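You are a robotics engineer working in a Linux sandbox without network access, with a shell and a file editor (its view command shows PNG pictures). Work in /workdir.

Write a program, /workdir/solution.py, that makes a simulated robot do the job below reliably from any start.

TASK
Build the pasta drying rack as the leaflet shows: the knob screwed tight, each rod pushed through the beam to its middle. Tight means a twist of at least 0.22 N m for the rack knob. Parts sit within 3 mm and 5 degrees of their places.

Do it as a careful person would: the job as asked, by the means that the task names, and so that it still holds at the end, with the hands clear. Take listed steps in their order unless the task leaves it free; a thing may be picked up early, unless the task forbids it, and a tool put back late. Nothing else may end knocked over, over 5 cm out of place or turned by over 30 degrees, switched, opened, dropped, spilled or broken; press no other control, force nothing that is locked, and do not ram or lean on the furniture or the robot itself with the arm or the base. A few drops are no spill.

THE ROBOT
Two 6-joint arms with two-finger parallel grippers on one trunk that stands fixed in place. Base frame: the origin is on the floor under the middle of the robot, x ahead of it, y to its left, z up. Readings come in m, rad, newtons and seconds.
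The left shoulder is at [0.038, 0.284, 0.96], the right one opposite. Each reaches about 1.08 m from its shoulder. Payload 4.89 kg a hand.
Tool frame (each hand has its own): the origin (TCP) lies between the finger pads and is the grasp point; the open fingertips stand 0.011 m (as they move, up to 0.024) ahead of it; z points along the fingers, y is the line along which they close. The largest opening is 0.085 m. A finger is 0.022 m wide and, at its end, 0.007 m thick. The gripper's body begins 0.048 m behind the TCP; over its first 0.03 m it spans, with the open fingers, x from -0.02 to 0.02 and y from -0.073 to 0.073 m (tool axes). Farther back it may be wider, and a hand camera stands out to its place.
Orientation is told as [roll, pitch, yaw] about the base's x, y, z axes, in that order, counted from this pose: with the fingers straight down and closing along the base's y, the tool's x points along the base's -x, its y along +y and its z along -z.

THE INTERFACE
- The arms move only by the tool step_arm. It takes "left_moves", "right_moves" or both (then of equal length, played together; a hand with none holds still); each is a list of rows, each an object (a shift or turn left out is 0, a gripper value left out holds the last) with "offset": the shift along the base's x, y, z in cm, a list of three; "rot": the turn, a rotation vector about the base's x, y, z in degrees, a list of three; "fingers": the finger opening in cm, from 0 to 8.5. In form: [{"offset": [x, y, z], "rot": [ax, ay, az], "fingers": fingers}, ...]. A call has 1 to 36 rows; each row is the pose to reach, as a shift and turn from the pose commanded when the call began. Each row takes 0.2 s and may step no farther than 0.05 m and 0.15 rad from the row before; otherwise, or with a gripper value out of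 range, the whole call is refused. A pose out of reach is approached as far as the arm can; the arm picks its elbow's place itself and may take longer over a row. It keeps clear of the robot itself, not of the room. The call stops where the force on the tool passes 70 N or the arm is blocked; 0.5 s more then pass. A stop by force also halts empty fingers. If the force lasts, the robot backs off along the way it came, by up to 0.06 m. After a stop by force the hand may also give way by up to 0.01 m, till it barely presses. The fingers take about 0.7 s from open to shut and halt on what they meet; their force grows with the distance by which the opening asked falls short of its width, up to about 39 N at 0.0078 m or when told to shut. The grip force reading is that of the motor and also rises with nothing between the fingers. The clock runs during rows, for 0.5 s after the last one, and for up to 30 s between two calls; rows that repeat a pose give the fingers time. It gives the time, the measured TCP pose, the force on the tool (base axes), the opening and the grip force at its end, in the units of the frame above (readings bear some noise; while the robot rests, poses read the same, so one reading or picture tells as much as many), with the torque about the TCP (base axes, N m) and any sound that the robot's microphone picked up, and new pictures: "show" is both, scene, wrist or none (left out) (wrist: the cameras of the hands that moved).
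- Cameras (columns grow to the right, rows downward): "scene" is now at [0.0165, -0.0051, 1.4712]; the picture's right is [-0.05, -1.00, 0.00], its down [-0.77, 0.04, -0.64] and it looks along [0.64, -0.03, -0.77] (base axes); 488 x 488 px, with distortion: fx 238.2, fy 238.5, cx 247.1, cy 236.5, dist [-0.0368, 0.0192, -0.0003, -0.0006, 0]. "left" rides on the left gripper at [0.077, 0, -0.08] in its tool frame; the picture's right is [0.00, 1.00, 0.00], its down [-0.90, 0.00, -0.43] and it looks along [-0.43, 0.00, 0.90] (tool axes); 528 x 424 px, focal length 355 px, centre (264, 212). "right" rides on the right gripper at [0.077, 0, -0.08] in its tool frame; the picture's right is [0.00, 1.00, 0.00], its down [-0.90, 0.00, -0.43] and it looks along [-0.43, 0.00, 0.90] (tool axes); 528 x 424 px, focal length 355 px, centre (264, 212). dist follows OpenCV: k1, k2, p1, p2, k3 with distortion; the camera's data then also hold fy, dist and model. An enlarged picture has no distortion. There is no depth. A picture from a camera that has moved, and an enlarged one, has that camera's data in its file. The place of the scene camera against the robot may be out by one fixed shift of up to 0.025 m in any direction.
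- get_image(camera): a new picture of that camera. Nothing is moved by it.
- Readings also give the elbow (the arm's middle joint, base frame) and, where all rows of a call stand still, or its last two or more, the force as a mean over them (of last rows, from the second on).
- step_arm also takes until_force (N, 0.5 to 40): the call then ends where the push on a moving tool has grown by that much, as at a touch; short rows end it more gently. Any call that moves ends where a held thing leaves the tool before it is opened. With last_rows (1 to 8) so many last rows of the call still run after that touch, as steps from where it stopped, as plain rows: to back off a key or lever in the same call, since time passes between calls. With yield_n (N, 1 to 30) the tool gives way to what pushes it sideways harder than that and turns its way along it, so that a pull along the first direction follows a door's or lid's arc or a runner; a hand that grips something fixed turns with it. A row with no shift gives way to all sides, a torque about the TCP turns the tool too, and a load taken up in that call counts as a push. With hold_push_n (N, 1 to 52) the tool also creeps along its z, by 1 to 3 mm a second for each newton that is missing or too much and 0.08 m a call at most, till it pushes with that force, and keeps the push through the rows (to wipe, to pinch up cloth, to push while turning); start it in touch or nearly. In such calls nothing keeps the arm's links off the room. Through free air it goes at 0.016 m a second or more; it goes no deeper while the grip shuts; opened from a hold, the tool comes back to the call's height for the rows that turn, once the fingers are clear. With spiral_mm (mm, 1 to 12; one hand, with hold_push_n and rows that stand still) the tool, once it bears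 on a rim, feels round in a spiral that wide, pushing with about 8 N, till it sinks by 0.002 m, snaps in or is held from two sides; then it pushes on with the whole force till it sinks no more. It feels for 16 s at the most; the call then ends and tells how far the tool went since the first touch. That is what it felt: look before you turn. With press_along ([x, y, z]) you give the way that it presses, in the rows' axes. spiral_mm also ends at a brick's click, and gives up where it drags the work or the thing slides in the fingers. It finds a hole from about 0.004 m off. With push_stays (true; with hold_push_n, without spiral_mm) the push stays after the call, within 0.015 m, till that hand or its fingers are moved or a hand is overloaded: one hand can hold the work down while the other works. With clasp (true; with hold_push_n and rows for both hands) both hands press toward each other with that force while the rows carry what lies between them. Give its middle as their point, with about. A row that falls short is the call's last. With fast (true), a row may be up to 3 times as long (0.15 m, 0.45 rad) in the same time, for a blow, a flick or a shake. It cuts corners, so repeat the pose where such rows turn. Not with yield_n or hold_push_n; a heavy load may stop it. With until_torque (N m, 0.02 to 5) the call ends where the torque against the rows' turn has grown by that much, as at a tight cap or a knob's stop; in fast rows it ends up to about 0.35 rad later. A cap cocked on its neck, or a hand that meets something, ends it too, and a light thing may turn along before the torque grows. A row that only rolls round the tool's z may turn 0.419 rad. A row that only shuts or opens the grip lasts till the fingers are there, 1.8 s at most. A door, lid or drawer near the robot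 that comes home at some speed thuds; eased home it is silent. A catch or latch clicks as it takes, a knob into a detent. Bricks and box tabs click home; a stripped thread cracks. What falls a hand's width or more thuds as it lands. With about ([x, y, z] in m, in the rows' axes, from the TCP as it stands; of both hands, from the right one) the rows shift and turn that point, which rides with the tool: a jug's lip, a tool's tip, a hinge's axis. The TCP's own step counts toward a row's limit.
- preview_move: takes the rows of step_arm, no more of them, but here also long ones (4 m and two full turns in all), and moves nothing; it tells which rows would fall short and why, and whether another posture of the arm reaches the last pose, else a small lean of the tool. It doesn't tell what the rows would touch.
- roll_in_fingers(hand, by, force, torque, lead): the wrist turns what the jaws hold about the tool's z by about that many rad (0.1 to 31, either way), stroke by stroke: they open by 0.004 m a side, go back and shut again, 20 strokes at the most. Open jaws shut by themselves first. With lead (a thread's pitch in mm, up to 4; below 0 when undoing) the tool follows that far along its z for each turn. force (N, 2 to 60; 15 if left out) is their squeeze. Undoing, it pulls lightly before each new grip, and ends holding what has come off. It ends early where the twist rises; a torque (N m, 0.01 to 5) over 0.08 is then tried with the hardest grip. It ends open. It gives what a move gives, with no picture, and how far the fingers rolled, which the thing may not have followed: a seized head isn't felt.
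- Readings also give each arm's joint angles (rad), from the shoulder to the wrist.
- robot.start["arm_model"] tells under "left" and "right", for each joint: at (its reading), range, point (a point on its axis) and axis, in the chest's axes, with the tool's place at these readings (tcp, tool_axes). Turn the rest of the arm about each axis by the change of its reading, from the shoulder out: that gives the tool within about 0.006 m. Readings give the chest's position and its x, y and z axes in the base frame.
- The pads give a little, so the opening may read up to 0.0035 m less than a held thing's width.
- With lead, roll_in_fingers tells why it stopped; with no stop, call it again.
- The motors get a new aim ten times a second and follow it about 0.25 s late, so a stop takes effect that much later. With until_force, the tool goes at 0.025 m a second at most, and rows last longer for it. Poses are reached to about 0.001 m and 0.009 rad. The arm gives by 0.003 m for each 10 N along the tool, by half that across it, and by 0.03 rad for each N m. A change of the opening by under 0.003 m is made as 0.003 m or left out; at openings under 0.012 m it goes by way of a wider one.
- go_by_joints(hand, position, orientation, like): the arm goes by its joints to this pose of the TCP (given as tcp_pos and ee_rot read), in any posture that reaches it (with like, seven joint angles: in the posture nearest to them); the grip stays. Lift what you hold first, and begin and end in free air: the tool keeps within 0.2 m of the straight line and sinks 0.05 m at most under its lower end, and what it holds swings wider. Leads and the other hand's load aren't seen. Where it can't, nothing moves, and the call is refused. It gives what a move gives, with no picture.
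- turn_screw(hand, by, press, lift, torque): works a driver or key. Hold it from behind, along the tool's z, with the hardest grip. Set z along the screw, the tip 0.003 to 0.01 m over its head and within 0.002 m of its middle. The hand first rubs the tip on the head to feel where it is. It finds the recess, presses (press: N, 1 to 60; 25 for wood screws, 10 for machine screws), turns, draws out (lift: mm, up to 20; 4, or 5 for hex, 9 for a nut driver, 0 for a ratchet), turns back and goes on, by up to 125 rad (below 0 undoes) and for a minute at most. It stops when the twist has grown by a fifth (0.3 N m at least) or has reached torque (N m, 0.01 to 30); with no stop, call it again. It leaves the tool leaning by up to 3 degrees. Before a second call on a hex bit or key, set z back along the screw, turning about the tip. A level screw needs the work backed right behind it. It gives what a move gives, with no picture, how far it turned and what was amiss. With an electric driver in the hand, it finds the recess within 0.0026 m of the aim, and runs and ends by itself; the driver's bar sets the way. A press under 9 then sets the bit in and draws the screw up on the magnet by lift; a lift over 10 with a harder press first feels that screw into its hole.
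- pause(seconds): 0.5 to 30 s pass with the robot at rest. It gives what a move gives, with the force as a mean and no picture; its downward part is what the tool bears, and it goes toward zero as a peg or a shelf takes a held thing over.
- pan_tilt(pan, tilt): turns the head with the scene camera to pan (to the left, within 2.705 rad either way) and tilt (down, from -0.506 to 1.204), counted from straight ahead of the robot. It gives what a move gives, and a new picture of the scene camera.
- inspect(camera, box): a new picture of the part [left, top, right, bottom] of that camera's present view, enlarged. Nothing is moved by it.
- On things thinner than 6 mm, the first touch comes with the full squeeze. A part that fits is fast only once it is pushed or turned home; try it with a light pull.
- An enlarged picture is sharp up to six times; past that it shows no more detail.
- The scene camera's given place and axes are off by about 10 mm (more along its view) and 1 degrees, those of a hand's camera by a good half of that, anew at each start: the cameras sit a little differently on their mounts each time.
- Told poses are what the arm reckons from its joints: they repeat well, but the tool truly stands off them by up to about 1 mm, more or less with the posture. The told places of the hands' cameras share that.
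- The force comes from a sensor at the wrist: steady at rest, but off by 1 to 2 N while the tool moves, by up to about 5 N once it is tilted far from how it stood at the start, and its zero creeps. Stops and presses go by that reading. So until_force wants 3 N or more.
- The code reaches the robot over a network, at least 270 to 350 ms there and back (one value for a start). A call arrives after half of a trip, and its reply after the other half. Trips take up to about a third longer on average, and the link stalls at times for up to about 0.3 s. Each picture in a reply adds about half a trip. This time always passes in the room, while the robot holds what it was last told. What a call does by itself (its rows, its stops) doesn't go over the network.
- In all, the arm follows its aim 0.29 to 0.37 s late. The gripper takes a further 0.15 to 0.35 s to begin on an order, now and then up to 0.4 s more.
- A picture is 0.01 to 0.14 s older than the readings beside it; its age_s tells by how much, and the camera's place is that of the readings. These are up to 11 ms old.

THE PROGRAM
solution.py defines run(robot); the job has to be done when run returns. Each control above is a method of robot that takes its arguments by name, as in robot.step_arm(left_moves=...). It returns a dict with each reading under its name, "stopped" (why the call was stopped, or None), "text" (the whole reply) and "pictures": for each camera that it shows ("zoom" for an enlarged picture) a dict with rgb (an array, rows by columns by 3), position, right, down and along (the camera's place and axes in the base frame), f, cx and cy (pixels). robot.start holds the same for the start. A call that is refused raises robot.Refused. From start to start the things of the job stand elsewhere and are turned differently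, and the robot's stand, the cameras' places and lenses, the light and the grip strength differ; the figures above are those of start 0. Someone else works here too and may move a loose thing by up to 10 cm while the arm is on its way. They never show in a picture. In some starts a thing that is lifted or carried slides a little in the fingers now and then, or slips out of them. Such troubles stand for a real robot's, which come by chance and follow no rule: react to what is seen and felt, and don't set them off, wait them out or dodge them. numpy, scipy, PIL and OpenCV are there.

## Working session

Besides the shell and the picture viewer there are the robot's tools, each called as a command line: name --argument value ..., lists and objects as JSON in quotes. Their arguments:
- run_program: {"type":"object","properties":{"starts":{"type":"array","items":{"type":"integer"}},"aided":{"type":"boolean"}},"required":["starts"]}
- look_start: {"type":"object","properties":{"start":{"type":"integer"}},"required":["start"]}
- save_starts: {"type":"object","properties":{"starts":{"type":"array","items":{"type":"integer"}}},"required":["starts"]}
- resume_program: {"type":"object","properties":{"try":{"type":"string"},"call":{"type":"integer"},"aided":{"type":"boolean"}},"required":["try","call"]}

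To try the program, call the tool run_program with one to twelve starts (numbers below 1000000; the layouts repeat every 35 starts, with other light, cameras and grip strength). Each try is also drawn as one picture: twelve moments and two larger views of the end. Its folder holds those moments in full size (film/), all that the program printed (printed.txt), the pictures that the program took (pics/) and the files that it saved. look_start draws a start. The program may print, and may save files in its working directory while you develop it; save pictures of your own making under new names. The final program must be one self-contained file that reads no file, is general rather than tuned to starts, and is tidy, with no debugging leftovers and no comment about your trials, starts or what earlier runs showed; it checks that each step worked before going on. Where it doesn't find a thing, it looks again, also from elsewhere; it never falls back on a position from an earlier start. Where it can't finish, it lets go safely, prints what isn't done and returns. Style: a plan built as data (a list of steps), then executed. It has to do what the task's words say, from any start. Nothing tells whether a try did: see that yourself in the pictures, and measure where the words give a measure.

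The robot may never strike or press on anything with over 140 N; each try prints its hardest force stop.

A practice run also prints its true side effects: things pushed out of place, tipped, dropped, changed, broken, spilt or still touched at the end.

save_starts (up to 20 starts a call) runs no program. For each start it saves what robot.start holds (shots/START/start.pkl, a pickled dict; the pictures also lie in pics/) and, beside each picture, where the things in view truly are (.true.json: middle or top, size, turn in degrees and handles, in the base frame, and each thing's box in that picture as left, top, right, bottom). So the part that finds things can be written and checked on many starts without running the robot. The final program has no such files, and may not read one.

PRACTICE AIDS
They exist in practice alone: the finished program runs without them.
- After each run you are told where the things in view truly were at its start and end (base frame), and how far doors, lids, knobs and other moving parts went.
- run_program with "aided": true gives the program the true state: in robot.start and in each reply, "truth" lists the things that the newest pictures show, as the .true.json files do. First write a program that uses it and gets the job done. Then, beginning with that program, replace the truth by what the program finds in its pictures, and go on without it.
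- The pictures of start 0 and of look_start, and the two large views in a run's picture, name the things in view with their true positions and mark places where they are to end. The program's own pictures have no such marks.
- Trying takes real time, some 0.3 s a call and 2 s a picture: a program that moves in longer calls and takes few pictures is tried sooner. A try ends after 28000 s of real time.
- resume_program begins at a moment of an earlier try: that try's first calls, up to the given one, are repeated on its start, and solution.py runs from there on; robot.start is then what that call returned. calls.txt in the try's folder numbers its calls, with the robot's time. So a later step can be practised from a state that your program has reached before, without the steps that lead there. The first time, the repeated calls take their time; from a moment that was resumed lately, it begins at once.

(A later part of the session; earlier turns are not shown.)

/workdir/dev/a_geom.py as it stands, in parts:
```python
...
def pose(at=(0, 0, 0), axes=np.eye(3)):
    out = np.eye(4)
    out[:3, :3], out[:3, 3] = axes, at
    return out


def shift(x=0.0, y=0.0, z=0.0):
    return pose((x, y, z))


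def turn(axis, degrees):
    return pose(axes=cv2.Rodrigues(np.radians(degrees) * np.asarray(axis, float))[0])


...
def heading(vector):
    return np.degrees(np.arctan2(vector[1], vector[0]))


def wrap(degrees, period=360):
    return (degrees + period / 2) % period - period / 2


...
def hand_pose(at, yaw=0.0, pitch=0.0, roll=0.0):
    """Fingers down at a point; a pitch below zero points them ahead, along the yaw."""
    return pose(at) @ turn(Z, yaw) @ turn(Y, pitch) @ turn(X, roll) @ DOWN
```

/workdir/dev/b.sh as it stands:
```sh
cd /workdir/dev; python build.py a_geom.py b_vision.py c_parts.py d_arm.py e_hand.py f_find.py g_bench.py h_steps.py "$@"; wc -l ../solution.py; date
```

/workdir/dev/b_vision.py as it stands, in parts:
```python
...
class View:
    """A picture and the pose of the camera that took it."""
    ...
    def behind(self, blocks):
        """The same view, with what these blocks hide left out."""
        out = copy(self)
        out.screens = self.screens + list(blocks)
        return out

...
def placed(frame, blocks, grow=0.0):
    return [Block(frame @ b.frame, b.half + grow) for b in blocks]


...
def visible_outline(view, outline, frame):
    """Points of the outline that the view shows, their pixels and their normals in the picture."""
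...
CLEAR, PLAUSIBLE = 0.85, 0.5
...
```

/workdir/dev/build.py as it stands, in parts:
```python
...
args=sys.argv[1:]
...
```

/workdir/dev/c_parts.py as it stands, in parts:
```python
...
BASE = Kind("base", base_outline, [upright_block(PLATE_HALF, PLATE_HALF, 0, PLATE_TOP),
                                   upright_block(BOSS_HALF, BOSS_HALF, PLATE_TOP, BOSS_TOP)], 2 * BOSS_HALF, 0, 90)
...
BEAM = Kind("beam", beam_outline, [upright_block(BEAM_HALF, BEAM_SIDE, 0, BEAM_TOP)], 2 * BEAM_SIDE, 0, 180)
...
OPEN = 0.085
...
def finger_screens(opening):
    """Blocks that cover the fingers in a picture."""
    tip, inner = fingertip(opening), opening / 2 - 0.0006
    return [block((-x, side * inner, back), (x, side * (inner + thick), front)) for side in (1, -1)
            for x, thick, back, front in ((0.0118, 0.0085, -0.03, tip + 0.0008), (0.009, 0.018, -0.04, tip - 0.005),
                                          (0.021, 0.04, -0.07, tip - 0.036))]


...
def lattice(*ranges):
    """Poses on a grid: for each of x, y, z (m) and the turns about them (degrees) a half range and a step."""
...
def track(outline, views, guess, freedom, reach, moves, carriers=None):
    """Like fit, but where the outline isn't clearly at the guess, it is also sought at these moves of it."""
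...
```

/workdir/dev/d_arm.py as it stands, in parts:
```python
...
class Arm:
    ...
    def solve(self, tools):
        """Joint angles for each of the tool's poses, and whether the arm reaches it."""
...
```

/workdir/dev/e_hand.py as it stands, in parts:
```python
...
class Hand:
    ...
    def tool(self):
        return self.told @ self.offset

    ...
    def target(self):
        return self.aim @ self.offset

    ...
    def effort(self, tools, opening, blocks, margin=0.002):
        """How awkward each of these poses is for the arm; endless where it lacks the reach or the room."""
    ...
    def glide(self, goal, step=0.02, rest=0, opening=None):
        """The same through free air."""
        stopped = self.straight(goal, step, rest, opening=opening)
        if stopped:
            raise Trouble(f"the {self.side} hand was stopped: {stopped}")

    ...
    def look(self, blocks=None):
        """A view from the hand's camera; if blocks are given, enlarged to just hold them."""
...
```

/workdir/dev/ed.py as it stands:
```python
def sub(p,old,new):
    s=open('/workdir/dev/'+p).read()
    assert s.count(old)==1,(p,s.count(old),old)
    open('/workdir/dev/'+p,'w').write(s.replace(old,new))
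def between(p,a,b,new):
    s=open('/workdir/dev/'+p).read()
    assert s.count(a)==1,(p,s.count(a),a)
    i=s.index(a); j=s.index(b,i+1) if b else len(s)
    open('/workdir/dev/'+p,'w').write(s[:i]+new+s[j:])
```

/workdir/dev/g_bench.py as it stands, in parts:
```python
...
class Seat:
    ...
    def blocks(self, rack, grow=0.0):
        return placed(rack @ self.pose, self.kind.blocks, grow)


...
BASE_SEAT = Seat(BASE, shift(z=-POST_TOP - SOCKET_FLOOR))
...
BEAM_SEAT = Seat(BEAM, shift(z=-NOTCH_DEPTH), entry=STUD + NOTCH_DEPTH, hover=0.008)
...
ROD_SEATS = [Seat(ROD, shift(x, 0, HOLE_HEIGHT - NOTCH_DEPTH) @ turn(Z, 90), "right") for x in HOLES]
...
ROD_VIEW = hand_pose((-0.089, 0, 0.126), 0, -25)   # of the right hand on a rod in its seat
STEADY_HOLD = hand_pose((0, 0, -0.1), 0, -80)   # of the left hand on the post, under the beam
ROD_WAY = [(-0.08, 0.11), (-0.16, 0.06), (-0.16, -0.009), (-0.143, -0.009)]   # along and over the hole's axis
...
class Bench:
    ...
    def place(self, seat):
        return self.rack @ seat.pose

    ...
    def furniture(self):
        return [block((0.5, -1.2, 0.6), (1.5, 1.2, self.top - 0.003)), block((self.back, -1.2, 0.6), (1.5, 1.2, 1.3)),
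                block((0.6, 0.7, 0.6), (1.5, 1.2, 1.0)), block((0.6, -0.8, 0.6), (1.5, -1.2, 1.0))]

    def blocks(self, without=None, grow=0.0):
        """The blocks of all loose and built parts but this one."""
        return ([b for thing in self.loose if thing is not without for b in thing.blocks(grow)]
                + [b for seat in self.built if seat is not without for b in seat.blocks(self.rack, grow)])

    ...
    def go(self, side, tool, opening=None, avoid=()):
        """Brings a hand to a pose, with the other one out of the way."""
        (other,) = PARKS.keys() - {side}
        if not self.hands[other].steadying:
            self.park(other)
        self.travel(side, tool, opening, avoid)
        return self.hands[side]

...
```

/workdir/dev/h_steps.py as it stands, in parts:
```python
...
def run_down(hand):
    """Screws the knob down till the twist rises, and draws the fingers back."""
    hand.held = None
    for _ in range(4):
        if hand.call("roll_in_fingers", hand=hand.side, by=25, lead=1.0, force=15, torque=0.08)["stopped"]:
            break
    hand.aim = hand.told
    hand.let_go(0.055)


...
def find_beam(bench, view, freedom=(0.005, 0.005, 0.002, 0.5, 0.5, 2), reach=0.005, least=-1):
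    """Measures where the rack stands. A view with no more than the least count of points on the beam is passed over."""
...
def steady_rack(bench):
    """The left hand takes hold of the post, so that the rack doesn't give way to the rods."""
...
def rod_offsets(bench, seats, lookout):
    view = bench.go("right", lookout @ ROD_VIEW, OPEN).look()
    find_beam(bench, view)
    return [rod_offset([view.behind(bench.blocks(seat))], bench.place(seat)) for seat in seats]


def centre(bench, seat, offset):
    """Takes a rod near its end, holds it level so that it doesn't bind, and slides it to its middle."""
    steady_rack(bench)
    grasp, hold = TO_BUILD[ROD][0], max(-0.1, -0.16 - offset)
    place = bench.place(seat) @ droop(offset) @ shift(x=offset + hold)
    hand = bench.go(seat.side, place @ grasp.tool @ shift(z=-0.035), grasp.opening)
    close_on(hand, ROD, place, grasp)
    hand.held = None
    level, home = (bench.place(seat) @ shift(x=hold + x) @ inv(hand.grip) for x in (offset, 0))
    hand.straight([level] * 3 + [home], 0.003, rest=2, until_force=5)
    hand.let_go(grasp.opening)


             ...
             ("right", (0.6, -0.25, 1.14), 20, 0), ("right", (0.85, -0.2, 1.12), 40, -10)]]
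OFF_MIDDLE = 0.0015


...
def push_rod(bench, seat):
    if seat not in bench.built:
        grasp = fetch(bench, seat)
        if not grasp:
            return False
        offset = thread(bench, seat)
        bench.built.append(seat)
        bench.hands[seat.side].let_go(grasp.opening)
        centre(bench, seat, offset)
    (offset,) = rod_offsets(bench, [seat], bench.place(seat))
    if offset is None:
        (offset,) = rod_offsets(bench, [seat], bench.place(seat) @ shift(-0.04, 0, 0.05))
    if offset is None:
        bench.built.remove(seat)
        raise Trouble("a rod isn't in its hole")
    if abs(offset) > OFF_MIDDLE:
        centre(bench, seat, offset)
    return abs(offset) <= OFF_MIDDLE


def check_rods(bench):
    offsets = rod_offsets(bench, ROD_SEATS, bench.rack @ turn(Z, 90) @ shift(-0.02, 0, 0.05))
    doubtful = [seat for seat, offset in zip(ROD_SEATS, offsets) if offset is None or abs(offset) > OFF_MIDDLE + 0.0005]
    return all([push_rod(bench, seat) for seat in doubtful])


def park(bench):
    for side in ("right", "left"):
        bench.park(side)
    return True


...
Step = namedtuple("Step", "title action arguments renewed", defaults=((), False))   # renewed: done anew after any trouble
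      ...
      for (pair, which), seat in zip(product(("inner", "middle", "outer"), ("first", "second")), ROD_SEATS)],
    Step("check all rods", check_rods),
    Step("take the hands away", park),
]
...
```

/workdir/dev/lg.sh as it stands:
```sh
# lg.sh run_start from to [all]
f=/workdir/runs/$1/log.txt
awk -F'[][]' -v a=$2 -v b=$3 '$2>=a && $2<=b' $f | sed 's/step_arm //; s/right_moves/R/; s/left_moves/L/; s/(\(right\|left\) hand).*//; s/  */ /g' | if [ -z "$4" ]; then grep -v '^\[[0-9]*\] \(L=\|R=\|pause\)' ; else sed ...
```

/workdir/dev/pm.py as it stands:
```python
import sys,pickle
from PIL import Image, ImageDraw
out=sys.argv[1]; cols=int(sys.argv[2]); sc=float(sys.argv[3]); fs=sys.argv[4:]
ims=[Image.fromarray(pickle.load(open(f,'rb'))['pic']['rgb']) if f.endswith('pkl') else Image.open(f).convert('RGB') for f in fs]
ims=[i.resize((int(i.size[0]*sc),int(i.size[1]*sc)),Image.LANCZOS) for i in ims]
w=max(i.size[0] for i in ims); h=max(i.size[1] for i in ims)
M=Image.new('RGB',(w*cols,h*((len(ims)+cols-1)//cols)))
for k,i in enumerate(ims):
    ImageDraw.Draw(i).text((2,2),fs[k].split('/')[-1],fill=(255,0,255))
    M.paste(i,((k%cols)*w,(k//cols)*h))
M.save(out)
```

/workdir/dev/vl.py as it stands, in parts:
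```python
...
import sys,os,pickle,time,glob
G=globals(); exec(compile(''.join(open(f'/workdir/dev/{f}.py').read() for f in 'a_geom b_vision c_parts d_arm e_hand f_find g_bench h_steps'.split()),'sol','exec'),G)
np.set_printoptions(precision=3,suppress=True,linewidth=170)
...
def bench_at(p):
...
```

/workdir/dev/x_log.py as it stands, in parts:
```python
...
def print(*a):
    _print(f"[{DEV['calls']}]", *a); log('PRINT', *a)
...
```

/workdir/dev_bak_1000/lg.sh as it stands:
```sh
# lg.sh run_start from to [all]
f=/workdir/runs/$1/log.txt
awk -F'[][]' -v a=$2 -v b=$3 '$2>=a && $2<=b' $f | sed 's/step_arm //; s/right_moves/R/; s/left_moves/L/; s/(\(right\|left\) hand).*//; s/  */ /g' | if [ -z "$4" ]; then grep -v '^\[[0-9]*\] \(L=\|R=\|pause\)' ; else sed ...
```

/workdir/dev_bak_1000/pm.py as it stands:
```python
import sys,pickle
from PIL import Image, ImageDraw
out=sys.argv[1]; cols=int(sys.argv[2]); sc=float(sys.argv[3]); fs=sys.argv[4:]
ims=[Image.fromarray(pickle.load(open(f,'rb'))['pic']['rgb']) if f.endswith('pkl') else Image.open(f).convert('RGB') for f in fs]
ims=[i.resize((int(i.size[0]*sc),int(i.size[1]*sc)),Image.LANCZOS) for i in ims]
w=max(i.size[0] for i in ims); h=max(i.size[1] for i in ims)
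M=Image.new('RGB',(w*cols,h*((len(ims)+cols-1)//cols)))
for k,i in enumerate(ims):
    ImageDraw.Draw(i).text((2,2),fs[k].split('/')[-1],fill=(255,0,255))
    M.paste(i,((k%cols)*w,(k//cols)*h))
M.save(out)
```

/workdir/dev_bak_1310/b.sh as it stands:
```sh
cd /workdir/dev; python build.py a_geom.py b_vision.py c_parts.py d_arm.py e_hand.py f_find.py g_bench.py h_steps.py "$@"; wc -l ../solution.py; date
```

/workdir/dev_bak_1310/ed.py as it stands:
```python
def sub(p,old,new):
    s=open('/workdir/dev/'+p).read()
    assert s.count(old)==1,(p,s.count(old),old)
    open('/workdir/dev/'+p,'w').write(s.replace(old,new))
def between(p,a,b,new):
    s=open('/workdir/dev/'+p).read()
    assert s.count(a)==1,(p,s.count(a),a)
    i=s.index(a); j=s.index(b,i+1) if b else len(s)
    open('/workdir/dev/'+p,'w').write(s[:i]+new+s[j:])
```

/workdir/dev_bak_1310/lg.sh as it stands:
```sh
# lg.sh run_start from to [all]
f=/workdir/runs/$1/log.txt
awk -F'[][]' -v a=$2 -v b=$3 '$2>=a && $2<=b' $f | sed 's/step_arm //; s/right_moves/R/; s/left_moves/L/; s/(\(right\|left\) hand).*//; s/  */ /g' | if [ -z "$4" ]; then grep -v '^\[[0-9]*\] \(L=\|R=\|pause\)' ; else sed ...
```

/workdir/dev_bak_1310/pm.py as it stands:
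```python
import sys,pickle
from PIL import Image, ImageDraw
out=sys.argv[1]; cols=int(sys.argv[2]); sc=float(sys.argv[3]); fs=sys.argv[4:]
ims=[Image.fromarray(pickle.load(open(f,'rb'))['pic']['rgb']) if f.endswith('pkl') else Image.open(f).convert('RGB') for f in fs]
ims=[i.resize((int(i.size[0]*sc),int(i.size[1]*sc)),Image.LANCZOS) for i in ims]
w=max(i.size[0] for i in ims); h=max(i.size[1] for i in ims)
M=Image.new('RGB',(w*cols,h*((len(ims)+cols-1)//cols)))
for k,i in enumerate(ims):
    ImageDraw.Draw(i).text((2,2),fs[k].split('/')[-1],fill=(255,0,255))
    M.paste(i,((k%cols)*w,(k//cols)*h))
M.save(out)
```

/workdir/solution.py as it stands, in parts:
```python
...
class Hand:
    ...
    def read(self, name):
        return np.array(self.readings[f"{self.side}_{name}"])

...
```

View /workdir/pics/m.png

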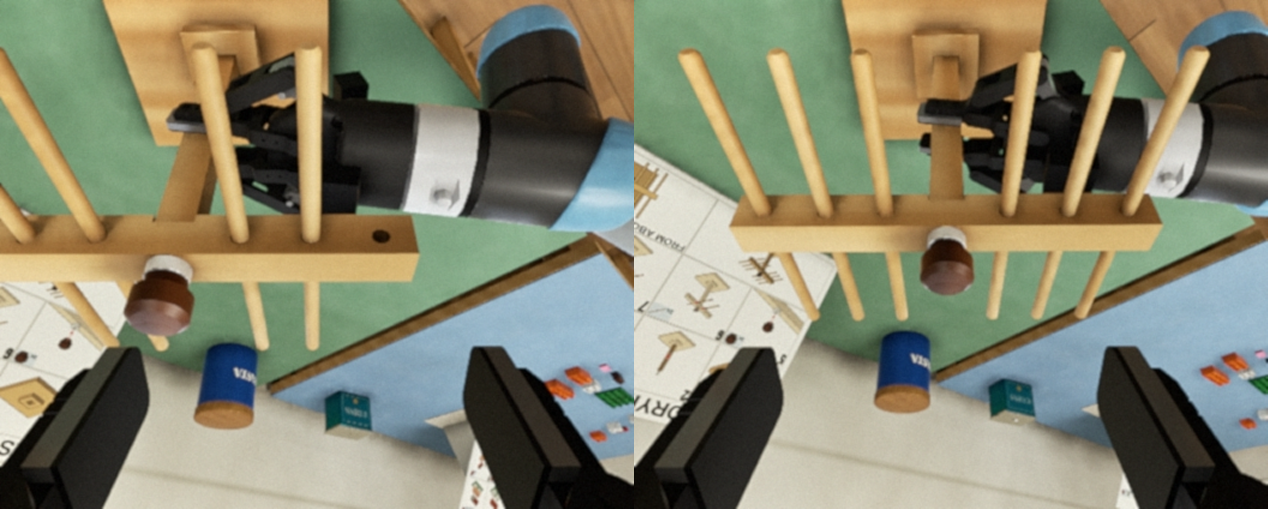

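```bash
cd /workdir/dev; export OMP_NUM_THREADS=1 OPENBLAS_NUM_THREADS=1; cat > /tmp/e5.py <<'EOF'
import sys; sys.path.insert(0,'/workdir/dev')
from ed import *
sub('g_bench.py', "STEADY_HOLD = hand_pose(", "SQUARE_VIEW = hand_pose((0, -0.08, 0.15), 90, -3)   # of the right hand on the beam and the base\nSTEADY_HOLD = hand_pose(")
sub('h_steps.py', "OFF_MIDDLE = 0.0015\n", "OFF_MIDDLE, OFF_SQUARE = 0.0012, 0.3   # m, degrees\n")
sub('h_steps.py', '''def centre(bench, seat, offset):''', '''def measure_rod(bench, seat):
    """The offset of the rod in this seat, from the first of several places that shows it; None if none does."""
    lookouts = [bench.place(seat) @ shift(*move) for move in ((0, 0, 0), (-0.04, 0, 0.05), (-0.01, 0.05, 0), (-0.01, -0.05, 0))]
    return next((offset for lookout in lookouts for offset in rod_offsets(bench, [seat], lookout) if offset is not None), None)


def centre(bench, seat, offset):''')
sub('h_steps.py', '''    (offset,) = rod_offsets(bench, [seat], bench.place(seat))
    if offset is None:
        (offset,) = rod_offsets(bench, [seat], bench.place(seat) @ shift(-0.04, 0, 0.05))
    if offset is None:''', '''    offset = measure_rod(bench, seat)
    if offset is None:''')
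sub('h_steps.py', "abs(offset) > OFF_MIDDLE + 0.0005]", "abs(offset) > 1.25 * OFF_MIDDLE]")
sub('h_steps.py', '''def park(bench):''', '''def square_up(bench):
    """Turns the post, as far as the play in its socket allows, till the beam lies square to the base."""
    steady_rack(bench)
    left, right = bench.hands["left"], bench.go("right", bench.rack @ SQUARE_VIEW, OPEN)
    for _ in range(3):
        view = right.look()
        find_beam(bench, view)
        upright = pose(bench.rack[:3, 3]) @ turn(Z, heading(bench.rack[:, 0]))
        base = track(BASE.outline, [view.behind(bench.blocks(BASE_SEAT, 0.002) + left.blocks(left.angles))],
                     upright @ BASE_SEAT.pose, (0.005, 0.005, 0.003, 0.3, 0.3, 2), 0.005,
                     lattice((0.012, 0.002), (0.012, 0.002), None, None, None, (4, 1)))
        skew = wrap(heading(base.pose[:, 0]) - heading(upright[:, 0]))
        if base.quality < PLAUSIBLE or abs(skew) < OFF_SQUARE:
            break
        left.glide(pose(left.target[:3, 3], (turn(Z, np.clip(skew, -3, 3)) @ left.target)[:3, :3]), 0.002, rest=2)
    return True


def park(bench):''')
sub('h_steps.py', '''    Step("check all rods", check_rods),
''', '''    Step("square the beam to the base", square_up),
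    Step("check all rods", check_rods),
''')
EOF
python /tmp/e5.py; cat > t_sq.py <<'EOF'
from vl import *
for r in ('027_start70','027_start71','027_start88'):
    b=bench_at(sorted(glob.glob('/workdir/runs/'+r+'/ck*.pkl'))[-1].split('runs/')[1])
    h=b.hands['right']; l=b.hands['left']
    for d in (0,0.015):
        rack=shift(d,d)@b.rack
        tools=[rack@SQUARE_VIEW]+[rack@s.pose@shift(*m)@ROD_VIEW for s in ROD_SEATS[-2:] for m in ((0, 0, 0), (-0.04, 0, 0.05), (-0.01, 0.05, 0), (-0.01, -0.05, 0))]
        print(h.effort(np.array(tools),OPEN,b.furniture()+b.blocks()+l.blocks(l.angles),0.02), h.arm.solve(tools)[0][0,2])
EOF
python t_sq.py; ls ../runs/027_start84/ck3* ../runs/027_start84/ck4*;  grep -h STEP ../runs/027_start84/log.txt | tail -3;  grep -h STEP ../runs/027_start71/log.txt | tail -3
```

```text
[0.114 0.164 0.174 0.148 0.183 0.07  0.075 0.049 0.092] 0.7600657114956657
[0.188 0.159 0.169 0.143 0.178 0.068 0.072 0.048 0.089] 0.6313630796911094
[  inf 0.126 0.133 0.111 0.144 0.042 0.045 0.024 0.061] 6.283220975921947
[  inf 0.225 0.129 0.108 0.331 0.041 0.043 0.024 0.059] 6.283220975921947
[  inf 0.087 0.092 0.069 0.106 0.004 0.005 0.023 0.015] 0.23101200160975544
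[  inf 0.083 0.087 0.065 0.102 0.006 0.006 0.024 0.013] 6.28324581718366
../runs/027_start84/ck305.pkl
../runs/027_start84/ck308.pkl
../runs/027_start84/ck324.pkl
../runs/027_start84/ck344.pkl
../runs/027_start84/ck377.pkl
../runs/027_start84/ck406.pkl
../runs/027_start84/ck408.pkl
[377] STEP push the second outer rod to its middle t 1014.2
[406] STEP check all rods t 1081.5
[408] STEP take the hands away t 1085.7
[407] STEP push the second outer rod to its middle t 1052.3
[444] STEP check all rods t 1135.5
[446] STEP take the hands away t 1139.8
```

```bash
cd /workdir/dev; export OMP_NUM_THREADS=1 OPENBLAS_NUM_THREADS=1; cat > t_sq.py <<'EOF'
from vl import *
for r in ('027_start70','027_start71','027_start88'):
    b=bench_at(sorted(glob.glob('/workdir/runs/'+r+'/ck*.pkl'))[-1].split('runs/')[1])
    h=b.hands['right']; l=b.hands['left']
    for at,p in (((0,-0.08,0.15),-12),((0,-0.1,0.12),-10),((0,-0.09,0.14),-12),((0,-0.1,0.15),-15)):
        rack=shift(0.015,0.015)@b.rack; tool=rack@hand_pose(at,90,p)
        v=View(h.lens,tool@h.mount,tool,placed(tool,finger_screens(OPEN))); 
        tool0=b.rack@hand_pose(at,90,p); v=View(h.lens,tool0@h.mount,tool0,placed(tool0,finger_screens(OPEN)))
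        nb=len(visible_outline(v.behind(b.blocks(BASE_SEAT,0.002)+l.blocks(l.angles)),BASE.outline,b.place(BASE_SEAT))[0])
        nm=len(visible_outline(v.behind(b.blocks(BEAM_SEAT,0.001)),BEAM.outline,b.place(BEAM_SEAT))[0])
        print(r,at,p,h.effort(np.array([tool]),OPEN,b.furniture()+b.blocks()+l.blocks(l.angles),0.02), h.arm.solve([tool])[0][0,2].round(2),nb,nm)
EOF
python t_sq.py
```

```text
027_start70 (0, -0.08, 0.15) -12 [0.114] 0.9 57 246
027_start70 (0, -0.1, 0.12) -10 [0.117] 1.02 73 190
027_start70 (0, -0.09, 0.14) -12 [0.116] 0.97 63 244
027_start70 (0, -0.1, 0.15) -15 [0.118] 1.06 70 245
027_start71 (0, -0.08, 0.15) -12 [inf] 6.28 55 249
027_start71 (0, -0.1, 0.12) -10 [0.744] 0.34 68 170
027_start71 (0, -0.09, 0.14) -12 [inf] 6.45 62 230
027_start71 (0, -0.1, 0.15) -15 [0.519] 0.45 66 249
027_start88 (0, -0.08, 0.15) -12 [0.319] 0.53 53 248
027_start88 (0, -0.1, 0.12) -10 [0.039] 0.71 66 164
027_start88 (0, -0.09, 0.14) -12 [0.088] 0.65 59 228
027_start88 (0, -0.1, 0.15) -15 [0.04] 0.77 65 233
```

```bash
cd /workdir/dev; export OMP_NUM_THREADS=1 OPENBLAS_NUM_THREADS=1; cat > t_sq.py <<'EOF'
from vl import *
b=bench_at(sorted(glob.glob('/workdir/runs/027_start71/ck*.pkl'))[-1].split('runs/')[1])
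h=b.hands['right']; l=b.hands['left']
for at,p in (((0,-0.1,0.15),-15),((0,-0.12,0.16),-13),((0,-0.13,0.17),-14)):
    tool=shift(0.015,0.015)@b.rack@hand_pose(at,90,p)
    tool0=b.rack@hand_pose(at,90,p); v=View(h.lens,tool0@h.mount,tool0,placed(tool0,finger_screens(OPEN)))
    P,px,_=visible_outline(v.behind(b.blocks(BASE_SEAT,0.002)+l.blocks(l.angles)),BASE.outline,b.place(BASE_SEAT))
    near=P[:,1]<-0.094
    B,bx,_=visible_outline(v.behind(b.blocks(BEAM_SEAT,0.001)),BEAM.outline,b.place(BEAM_SEAT))
    print(at,p,h.arm.solve([tool])[0][0,2].round(2),len(P),'near edge',near.sum(),P[near,0].min(),P[near,0].max(),px[near,1].min(),'beam',len(B),B[:,0].min(),B[:,0].max(),bx[:,1].max())
EOF
python t_sq.py
```

```text
(0, -0.1, 0.15) -15 0.45 66 near edge 38 -0.0938 0.0938 26.120124346161333 beam 249 -0.14 0.14 256.6196978305022
(0, -0.12, 0.16) -13 0.49 69 near edge 38 -0.0938 0.0938 54.549351878076294 beam 230 -0.14 0.14 271.35128169264453
(0, -0.13, 0.17) -14 0.57 71 near edge 38 -0.0938 0.0938 54.82890166483176 beam 232 -0.14 0.14 266.3553434665458
```

```bash
cd /workdir/dev; export OMP_NUM_THREADS=1 OPENBLAS_NUM_THREADS=1; cat > /tmp/e6.py <<'EOF'
import sys; sys.path.insert(0,'/workdir/dev')
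from ed import *
sub('g_bench.py', "hand_pose((0, -0.08, 0.15), 90, -3)", "hand_pose((0, -0.13, 0.17), 90, -14)")
sub('h_steps.py', '''    Step("square the beam to the base", square_up),
    Step("check all rods", check_rods),
''', '''    Step("check all rods", check_rods),
    Step("square the beam to the base", square_up),
''')
EOF
python /tmp/e6.py; python build.py a_geom.py b_vision.py c_parts.py d_arm.py e_hand.py f_find.py g_bench.py h_steps.py x_log.py --state ../runs/027_start84/ck406.pkl
```

```text
(no output)
```

resume_program --try "027_start84" --call 406 --aided true

```text
start 84: the program ran to its end; ended at 1118 s after 13 calls; force stops 0; side effects: none; picture: runs/028_start84/film.png
truly, at the start (base frame, m): pasta rack base middle [0.9, -0.003, 0.758], turned 55.0 degrees; rack post middle [0.877, 0.187, 0.752], turned -78.0 degrees; rack beam middle [0.785, 0.43, 0.755], turned 26.0 degrees; spacer ring middle [0.666, 0.256, 0.744], turned 93.0 degrees; drying rod middle [0.688, -0.316, 0.757], turned -5.0 degrees; drying rod middle [0.728, -0.319, 0.757], turned -5.0 degrees; drying rod middle [0.768, -0.323, 0.757], turned -5.0 degrees; drying rod middle [0.808, -0.326, 0.757], turned -5.0 degrees; drying rod middle [0.848, -0.329, 0.757], turned -5.0 degrees; drying rod middle [0.887, -0.332, 0.757], turned -5.0 degrees; rack knob middle [0.71, -0.018, 0.753], turned 101.0 degrees; rod rest middle [0.788, -0.324, 0.748], turned -95.0 degrees
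truly, at the end (base frame, m): pasta rack base middle [0.762, 0.06, 0.758], turned 45.0 degrees; rack post middle [0.763, 0.06, 0.884], turned -135.0 degrees; rack beam middle [0.763, 0.06, 0.99], turned -46.0 degrees; spacer ring middle [0.763, 0.06, 1.009], turned 75.0 degrees; drying rod middle [0.68, 0.146, 0.991], turned -46.0 degrees; drying rod middle [0.708, 0.118, 0.991], turned -46.0 degrees; drying rod middle [0.818, 0.002, 0.991], turned -46.0 degrees; drying rod middle [0.736, 0.089, 0.991], turned -46.0 degrees; drying rod middle [0.792, 0.032, 0.991], turned -46.0 degrees; drying rod middle [0.847, -0.025, 0.991], turned -45.0 degrees; rack knob middle [0.763, 0.06, 1.027], turned 84.0 degrees
[13] The rack is built.
```

```bash
cd /workdir/dev; W=210 sh lg.sh 028_start84 0 13 all | grep -v 'TRUE\|STEP\|rod offset'; R=../runs/028_start84; python pm.py /tmp/m.jpg 2 0.8 $(ls $R/f*square* | head -2)
```

```text
[1] R=6 t 1084.3 at [ 0.6821 -0.0145 1.1556] F [1.4 0.5 1. ] o 0.0853 0.0 
[2] fit f002_001_find_beam_beam S 0.97 W 0.97 258 moved mm [-0.1 -0.8 0.7] deg [-0.1 -0. -0.2] at [0.7619 0.0601 0.9743] -47.4
[3] R=4 t 1095.7 at [ 0.6659 -0.0282 1.1503] F [1.1 0.4 0.8] o 0.0853 0.1 
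[4] fit f004_002_find_beam_beam S 0.98 W 0.98 249 moved mm [0.8 0.1 0.1] deg [0.3 0.5 0.6] at [0.7625 0.0596 0.9743] -46.8
[4] fit f004_003_square_up_base S 1.00 W 1.00 87 moved mm [-0.9 -0.2 -1.2] deg [0. 0. 1.4] at [0.7618 0.0601 0.7382] -45.4
[5] L=5 t 1098.4 at [0.7609 0.0605 0.8818] F [0.6 1.6 0.8] o 0.024 32.1 
[6] fit f006_004_find_beam_beam S 0.98 W 0.98 253 moved mm [-0.6 -0.2 0.1] deg [-0.1 -0.4 0.8] at [0.762 0.06 0.9744] -46.0
[6] fit f006_005_square_up_base S 1.00 W 1.00 79 moved mm [-0.3 -0. -1.1] deg [0. 0. 0.6] at [0.7618 0.0601 0.7383] -45.4
[7] L=3 t 1100.5 at [0.7608 0.0605 0.8818] F [0.3 1.7 0.9] o 0.024 31.6 
[8] fit f008_006_find_beam_beam S 0.97 W 0.97 248 moved mm [-0.1 -0.1 -0.1] deg [-0.1 -0.1 0.4] at [0.7618 0.06 0.9744] -45.6
[8] fit f008_007_square_up_base S 1.00 W 1.00 77 moved mm [-0.2 0.1 -1.1] deg [0. 0. 0.2] at [0.7617 0.0602 0.7383] -45.4
[9] R=22 t 1106.5 at [ 0.5003 -0.5492 1.0999] F [-0.4 0.3 0.1] o 0.0853 0.0 
[10] L=1 t 1108.3 at [0.7615 0.0606 0.882 ] F [0.2 0.9 1.1] o 0.0596 0.0 
[11] L=3 t 1109.9 at [0.7199 0.1024 0.8921] F [0.5 0.2 0.7] o 0.0596 0.0 
[12] L=26 t 1116.4 at [0.5005 0.5494 1.0994] F [-0.6 0.1 0.1] o 0.0853 0.0 
[13] L=2 t 1117.9 at [0.5009 0.5493 1.0993] F [-0.6 0.2 0.2] o 0.0853 0.1 
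[13] PRINT The rack is built.
```

View /tmp/m.jpg

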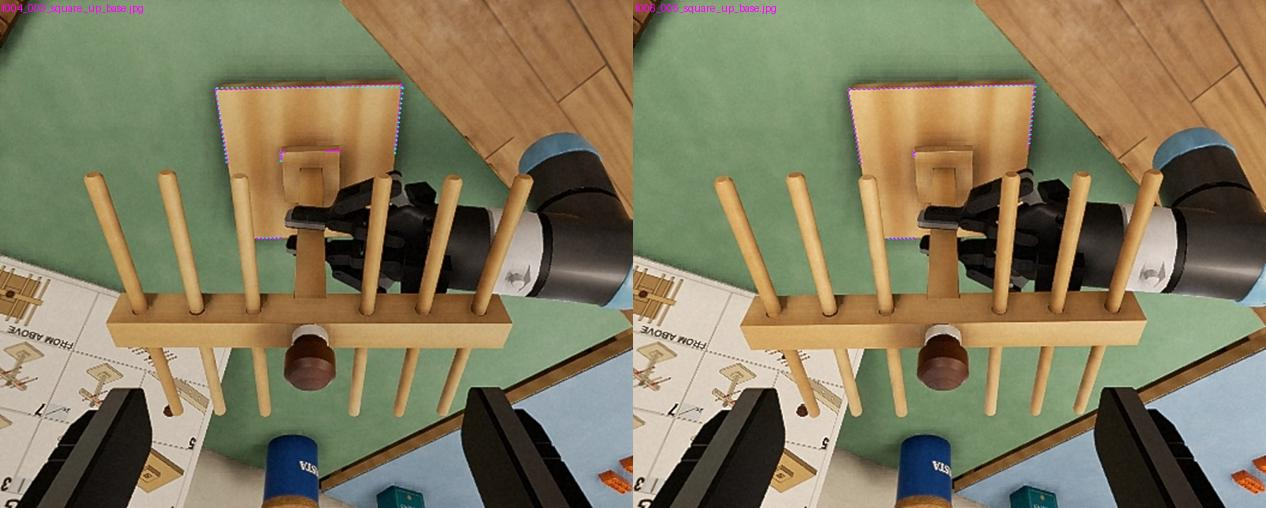

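```bash
cd /workdir/dev; export OMP_NUM_THREADS=1 OPENBLAS_NUM_THREADS=1; sed -i 's/^    for _ in range(3):\n        view = right.look()/XX/' h_steps.py; python - <<'EOF'
import sys; sys.path.insert(0,'/workdir/dev')
from ed import *
sub('h_steps.py', "    for _ in range(3):\n        view = right.look()", "    for _ in range(4):\n        view = right.look()")
EOF
sh b.sh; cat > lint.py <<'EOF'
import ast,re,collections
src=open('/workdir/solution.py').read(); tree=ast.parse(src)
uses=collections.Counter(n.id for n in ast.walk(tree) if isinstance(n,ast.Name) and isinstance(n.ctx,ast.Load))
attrs=collections.Counter(n.attr for n in ast.walk(tree) if isinstance(n,ast.Attribute) and isinstance(n.ctx,ast.Load))
for n in tree.body:
    names=[n.name] if isinstance(n,(ast.FunctionDef,ast.ClassDef)) else [m.id for t in getattr(n,'targets',[]) for m in ast.walk(t) if isinstance(m,ast.Name)]
    if isinstance(n,(ast.Import,ast.ImportFrom)): names=[(a.asname or a.name) for a in n.names]
    for k in names:
        if not uses[k]: print('unused',k)
    if isinstance(n,ast.ClassDef):
        for m in n.body:
            if isinstance(m,ast.FunctionDef) and not attrs[m.name] and not m.name.startswith('__'): print('unused method',m.name)
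for f in ast.walk(tree):
    if isinstance(f,ast.FunctionDef):
        loads={n.id for n in ast.walk(f) if isinstance(n,ast.Name) and isinstance(n.ctx,ast.Load)}
        for a in f.args.args:
            if a.arg not in loads and a.arg not in('self',): print('unused arg',f.name,a.arg)
        for n in ast.walk(f):
            if isinstance(n,ast.Name) and isinstance(n.ctx,ast.Store) and n.id not in loads and n.id!='_': print('unused local',f.name,n.id)
L=src.split('\n')
print('lines',len(L),'>120:',sum(len(l)>120 for l in L),'>130:',sum(len(l)>130 for l in L))
for i,l in enumerate(L):
    if len(l)>128: print(i+1,len(l),l.strip()[:150])
EOF
python lint.py
```

```text
2094 ../solution.py
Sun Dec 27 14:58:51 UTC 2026
unused run
unused arg base_outline eye
unused arg rest_outline eye
lines 2095 >120: 52 >130: 6
504 130 return np.stack([cv2.GaussianBlur(np.minimum(norm(dx * float(np.cos(a)) + dy * float(np.sin(a)), axis=2), 0.05), (0, 0), blur)
764 129 return np.min([clearance(np.concatenate([arm, hand], 1), blocks), apart.min((1, 2)) - 0.04, clearance(hand, [TRUNK])], 0)
971 133 answers = np.stack([cv2.filter2D(plan * on_table, -1, stencil(kind, yaw, halo), borderType=cv2.BORDER_CONSTANT) for yaw in yaws])
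1038 135 views = [view.behind(b for thing in known if kind.period or thing.kind is not BASE for b in thing.blocks(0.003)) for view in views]
1051 133 KNOB: [np.eye(4), turn(Y, 180)] + [turn(Z, yaw) @ turn(Y, tilt) for yaw in range(0, 360, 45) for tilt in (55, 90, 135)]}
1066 129 for start in sweep(views, moved(kind.outline, own), at, moves, blur, 8 if kind is ROD else 4 if kind.period else 2, 120):
1482 133 views = [bench.go(side, tool, OPEN, bench.clutter()).look(placed(at, kind.blocks, 0.03)).behind(tall) for tool in plans[side][1]]
1693 130 moves = lattice(*[(4 * spread, 0.002) if spread else None for spread in freedom[:2]], None, None, None, (3 * freedom[5], 1.5))
1757 129 fitted = fit(moved(ROD.outline, shift(offset, 0, -PLAY)), views, place @ droop(offset), (0.01, 0, 0, 0, 0.3, 0.7), 0.003)
1817 133 places = [hand_pose((0.7, 0.5 * y, 0.9), 0, 20), hand_pose((0.65, 0.25 * y, 0.9), 0, 20), hand_pose((0.45, 0.4 * y, 1.0), 0, 20)]
1843 133 if bench.lacking(kind) and not any(other.kind is kind and np.less(gap(other.pose, at), (0.012, 4)).all() for other in tried):
```

```bash
cd /workdir/dev; for f in a_geom b_vision c_parts d_arm e_hand f_find g_bench h_steps; do awk -v f=$f 'length>120 {print f":"NR":"$0}' $f.py; done
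```

```text
c_parts:13:KNOB_PROFILE = [(0.012, 0), (0.012, 0.006), (KNOB_RADIUS, 0.010), (KNOB_RADIUS, 0.023), (0.013, KNOB_TOP)]   # radius, height
c_parts:66:    rays = edges[:, None, :3] + np.arange(0.0015, 0.04, 0.002)[:, None] * (sight / norm(sight, axis=1)[:, None])[:, None]
c_parts:86:    out = [line((side * x, -RAIL_HALF, RAIL_TOP), (side * x, RAIL_HALF, RAIL_TOP), 0.005) for side in (1, -1) for x in RAIL]
c_parts:89:        out += [line((s * RAIL[0], side * RAIL_HALF, RAIL_TOP), (s * RAIL[1], side * RAIL_HALF, RAIL_TOP)) for s in (1, -1)]
c_parts:208:    return np.stack([cv2.GaussianBlur(np.minimum(norm(dx * float(np.cos(a)) + dy * float(np.sin(a)), axis=2), 0.05), (0, 0), blur)
c_parts:229:    across, chosen = np.hstack([np.sum(pixels(view, points, best) * normals, -1) for view, points, normals in samples]), []
d_arm:7:    """How a held thing has moved from this pose in the tool's frame: it may slide between the pads or swing about them."""
d_arm:9:        return track(moved(kind.outline, grip), views, PINCH @ turn(Y, swing) @ inv(PINCH), (0.002, 0.0003, 0.002, 0.3, 2, 0.3),
d_arm:43:        self.zero, limits, points, axes = (np.array(model[key])[self.joints] for key in ("at", "range", "point", "axis"))
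d_arm:73:        wrist, last_axis, mark = (spun(v, up, -first) for v in (wrist, change[:, :3, :3] @ a[5], change[:, :3, :3] @ a[4]))
e_hand:79:        hand = [block((-0.045, -0.045, -0.25), (0.1, 0.045, -0.07)), block((-0.02, -0.075, -0.08), (0.02, 0.075, 0.024))]
e_hand:87:        return np.min([clearance(np.concatenate([arm, hand], 1), blocks), apart.min((1, 2)) - 0.04, clearance(hand, [TRUNK])], 0)
e_hand:123:        return self.play([p for a, b in zip(way, way[1:]) for p in steps_between(a, b, step)] + way[-1:] * rest, **options)
e_hand:148:            needed = np.minimum(least[0] + 0.05 * norm(angles - start, axis=1), least[1] + 0.05 * norm(angles - end, axis=1))
e_hand:168:        """Comes up to the goal along this way, and again with a better aim till this point of the tool is on its line."""
e_hand:170:            self.play(steps_between(self.target, pose(-0.007 * way) @ goal, 0.02) + [pose(-0.0035 * way) @ goal, goal, goal])
f_find:20:    """The shade of each cell of the table's plan at this height, most of all as the nearest view has it; NaN if unseen."""
f_find:64:    answers = np.stack([cv2.filter2D(plan * on_table, -1, stencil(kind, yaw, halo), borderType=cv2.BORDER_CONSTANT) for yaw in yaws])
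f_find:82:    return norm(corners(thing.blocks()) - corners(placed(flattened(thing, top), thing.kind.blocks)), axis=1).max() < 0.0045
f_find:96:    return fit(kind.outline, [view], at, (0.01, 0.01, 0.01 if kind in (BASE, ROD) else 0, 0, 0, 3 if kind.period else 0), 0.007)
f_find:110:    plan = solidity([view.behind(screens) for view in views], level + kind.blocks[0].frame[2, 3] + 0.7 * kind.blocks[0].half[2])
f_find:126:    return cv2.morphologyEx(plan, cv2.MORPH_OPEN, cv2.getStructuringElement(cv2.MORPH_ELLIPSE, (int(size / CELL) | 1,) * 2))
f_find:131:    views = [view.behind(b for thing in known if kind.period or thing.kind is not BASE for b in thing.blocks(0.003)) for view in views]
f_find:144:             KNOB: [np.eye(4), turn(Y, 180)] + [turn(Z, yaw) @ turn(Y, tilt) for yaw in range(0, 360, 45) for tilt in (55, 90, 135)]}
f_find:159:        for start in sweep(views, moved(kind.outline, own), at, moves, blur, 8 if kind is ROD else 4 if kind.period else 2, 120):
g_bench:25:KNOB_SEAT = Seat(KNOB, shift(z=DECK + SPACER_TOP) @ turn(Z, 30), entry=STUD - DECK - SPACER_TOP, hover=0.015, rest=0.006)
g_bench:108:                   for roll, floor, opening in ((0, 0.013, 0.04), (90, 0.018, 0.036), (-90, 0.018, 0.036), (180, 0.022, 0.032))
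g_bench:109:                   for grasp in grasps(BEAM, 0.02 * Z, [(floor, opening)], LEANS[:5], offsets=(0.026, -0.026, 0.07, -0.07))]}
g_bench:116:    A long part that lies far off is taken with the hand leaning sideways; a square one then tips up as the fingers shut.
g_bench:151:        return [thing for thing in self.loose if thing is not without] + [Thing(s.kind, self.place(s)) for s in self.built]
g_bench:159:        return sorted((thing for thing in self.loose if not lies_flat(thing, self.top)), key=lambda thing: -thing.pose[2, 3])
g_bench:183:        return self.furniture() + others + rack + (self.steadying_arm(self.rack) if steadied and seat.kind is ROD else [])
g_bench:188:        return [block((0.5, -1.2, 0.6), (1.5, 1.2, self.top + 0.05))] + [b for seat in seats for b in seat.blocks(self.rack)]
g_bench:214:        """The first time, finds all things in the views; later, follows the rack and forgets what isn't where it lay."""
g_bench:345:    for usable, berth, ban in ((direct, 0.05, 0), (direct, 0.025, elsewhere), (TO_CARRY[thing.kind][::5], 0.02, elsewhere)):
g_bench:362:    """A way to lay a stray part flat on a free spot or, where that takes more than one go, to turn it nearer to that."""
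g_bench:367:        averted = (1 + goals[:, 0, 2]) * (thing.kind is KNOB)   # a lying knob is best taken with its top toward the robot
h_steps:11:    fitted = track(moved(thing.kind.outline, own), [view], level, (0.005, 0.005, rise, 0, tilt, 2 if pointed else 0), 0.005,
h_steps:25:    views = [bench.go(side, tool, OPEN, bench.clutter()).look(placed(at, kind.blocks, 0.03)).behind(tall) for tool in plans[side][1]]
h_steps:51:    """Looks at a thing and picks it up, unless it lies too far off for the planned grasp. If it slides, it is laid back."""
h_steps:236:    moves = lattice(*[(4 * spread, 0.002) if spread else None for spread in freedom[:2]], None, None, None, (3 * freedom[5], 1.5))
h_steps:266:    over_beam = [b for other in bench.built if other.kind in (BEAM, ROD) for b in other.blocks(shift(z=SAG) @ bench.rack)]
h_steps:274:        whole, near = hand.look(), hand.look(placed(bench.place(seat), [block((-0.04, -0.015, -0.015), (0, 0.015, 0.015))]))
h_steps:300:        fitted = fit(moved(ROD.outline, shift(offset, 0, -PLAY)), views, place @ droop(offset), (0.01, 0, 0, 0, 0.3, 0.7), 0.003)
h_steps:315:    lookouts = [bench.place(seat) @ shift(*move) for move in ((0, 0, 0), (-0.04, 0, 0.05), (-0.01, 0.05, 0), (-0.01, -0.05, 0))]
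h_steps:316:    return next((offset for lookout in lookouts for offset in rod_offsets(bench, [seat], lookout) if offset is not None), None)
h_steps:335:LOOKOUTS = [[("right", (0.76, -0.33, 1.14), 0, 0), ("left", (0.76, 0.33, 1.14), 0, 0), ("left", (0.72, 0.03, 1.14), 0, 0)],
h_steps:360:    places = [hand_pose((0.7, 0.5 * y, 0.9), 0, 20), hand_pose((0.65, 0.25 * y, 0.9), 0, 20), hand_pose((0.45, 0.4 * y, 1.0), 0, 20)]
h_steps:386:        if bench.lacking(kind) and not any(other.kind is kind and np.less(gap(other.pose, at), (0.012, 4)).all() for other in tried):
h_steps:428:    pick = cheapest(plan_take(bench, side, base, grasp, bench.surroundings(base)) for side in PARKS for grasp in TO_CARRY[BASE])
h_steps:440:    """Where the left hand reaches the top of the rack and the right one its holes: where the base is, if that will do."""
h_steps:585:Step = namedtuple("Step", "title action arguments renewed", defaults=((), False))   # renewed: done anew after any trouble
```

```bash
cd /workdir/dev; ls; wc -l *.py | tail -50; cat b.sh; awk 'length>120 {print FILENAME": "FNR": "length}' ../solution.py | head -60
```

```text
a_geom.py
b.sh
b_vision.py
build.py
c_parts.py
d_arm.py
devlib.py
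dry.py
e_hand.py
ed.py
f_find.py
fing.pkl
g_bench.py
h_steps.py
kin.py
lay
lg.sh
lib0.py
lib1.py
lint.py
mont.py
mounts.pkl
old
pm.py
t_cal.py
t_d1.py
t_d2.py
t_d3.py
t_d4.py
t_dims.py
t_end.py
t_f2.py
t_f3.py
t_f4.py
t_find.py
t_fing.py
t_hold.py
t_ik.py
t_k1.py
t_lay.py
t_leaf.py
t_none.py
t_p1.py
t_p2.py
t_r1.py
t_r10.py
t_r11.py
t_r2.py
t_r3.py
t_r4.py
t_r5.py
t_r6.py
t_r7.py
t_r8.py
t_r9.py
t_reach.py
t_reach2.py
t_rod.py
t_s1.py
t_s2.py
t_skew.py
t_slide.py
t_snap.py
t_sp.py
t_sq.py
t_stat.py
t_swing.py
t_top.py
t_v.py
vl.py
x_drop.py
x_exp1.py
x_keys.py
x_log.py
x_run.py
x_survey.py
    25 t_d3.py
    24 t_d4.py
    58 t_dims.py
    11 t_end.py
    11 t_f2.py
    10 t_f3.py
    14 t_f4.py
    34 t_find.py
    53 t_fing.py
    20 t_hold.py
    12 t_ik.py
    19 t_k1.py
    18 t_lay.py
    18 t_leaf.py
    12 t_none.py
    17 t_p1.py
    45 t_p2.py
    23 t_r1.py
    21 t_r10.py
    16 t_r11.py
    13 t_r2.py
     3 t_r3.py
     6 t_r4.py
    21 t_r5.py
    20 t_r6.py
    22 t_r7.py
    22 t_r8.py
    23 t_r9.py
    20 t_reach.py
    19 t_reach2.py
    29 t_rod.py
    17 t_s1.py
    29 t_s2.py
    13 t_skew.py
    23 t_slide.py
    17 t_snap.py
    16 t_sp.py
    10 t_sq.py
    11 t_stat.py
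    27 t_swing.py
    19 t_top.py
     6 t_v.py
    28 vl.py
    36 x_drop.py
   291 x_exp1.py
     1 x_keys.py
   139 x_log.py
     3 x_run.py
    15 x_survey.py
  3832 total
cd /workdir/dev; python build.py a_geom.py b_vision.py c_parts.py d_arm.py e_hand.py f_find.py g_bench.py h_steps.py "$@"; wc -l ../solution.py; date
../solution.py: 309: 125
../solution.py: 362: 121
../solution.py: 382: 124
../solution.py: 385: 124
../solution.py: 504: 130
../solution.py: 525: 123
../solution.py: 572: 123
../solution.py: 574: 128
../solution.py: 608: 121
../solution.py: 638: 123
../solution.py: 756: 121
../solution.py: 764: 129
../solution.py: 800: 123
../solution.py: 825: 125
../solution.py: 845: 122
../solution.py: 847: 125
../solution.py: 927: 123
../solution.py: 971: 133
../solution.py: 989: 123
../solution.py: 1003: 128
../solution.py: 1017: 128
../solution.py: 1033: 124
../solution.py: 1038: 135
../solution.py: 1051: 133
../solution.py: 1066: 129
../solution.py: 1096: 121
../solution.py: 1179: 127
../solution.py: 1180: 125
../solution.py: 1187: 121
../solution.py: 1222: 123
../solution.py: 1230: 125
../solution.py: 1254: 122
../solution.py: 1259: 125
../solution.py: 1285: 121
../solution.py: 1416: 124
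../solution.py: 1433: 121
../solution.py: 1438: 122
../solution.py: 1468: 124
../solution.py: 1482: 133
../solution.py: 1508: 124
../solution.py: 1693: 130
../solution.py: 1723: 122
../solution.py: 1731: 124
../solution.py: 1757: 129
../solution.py: 1772: 128
../solution.py: 1773: 127
../solution.py: 1792: 123
../solution.py: 1817: 133
../solution.py: 1843: 133
../solution.py: 1885: 128
../solution.py: 1897: 122
../solution.py: 2042: 122
```

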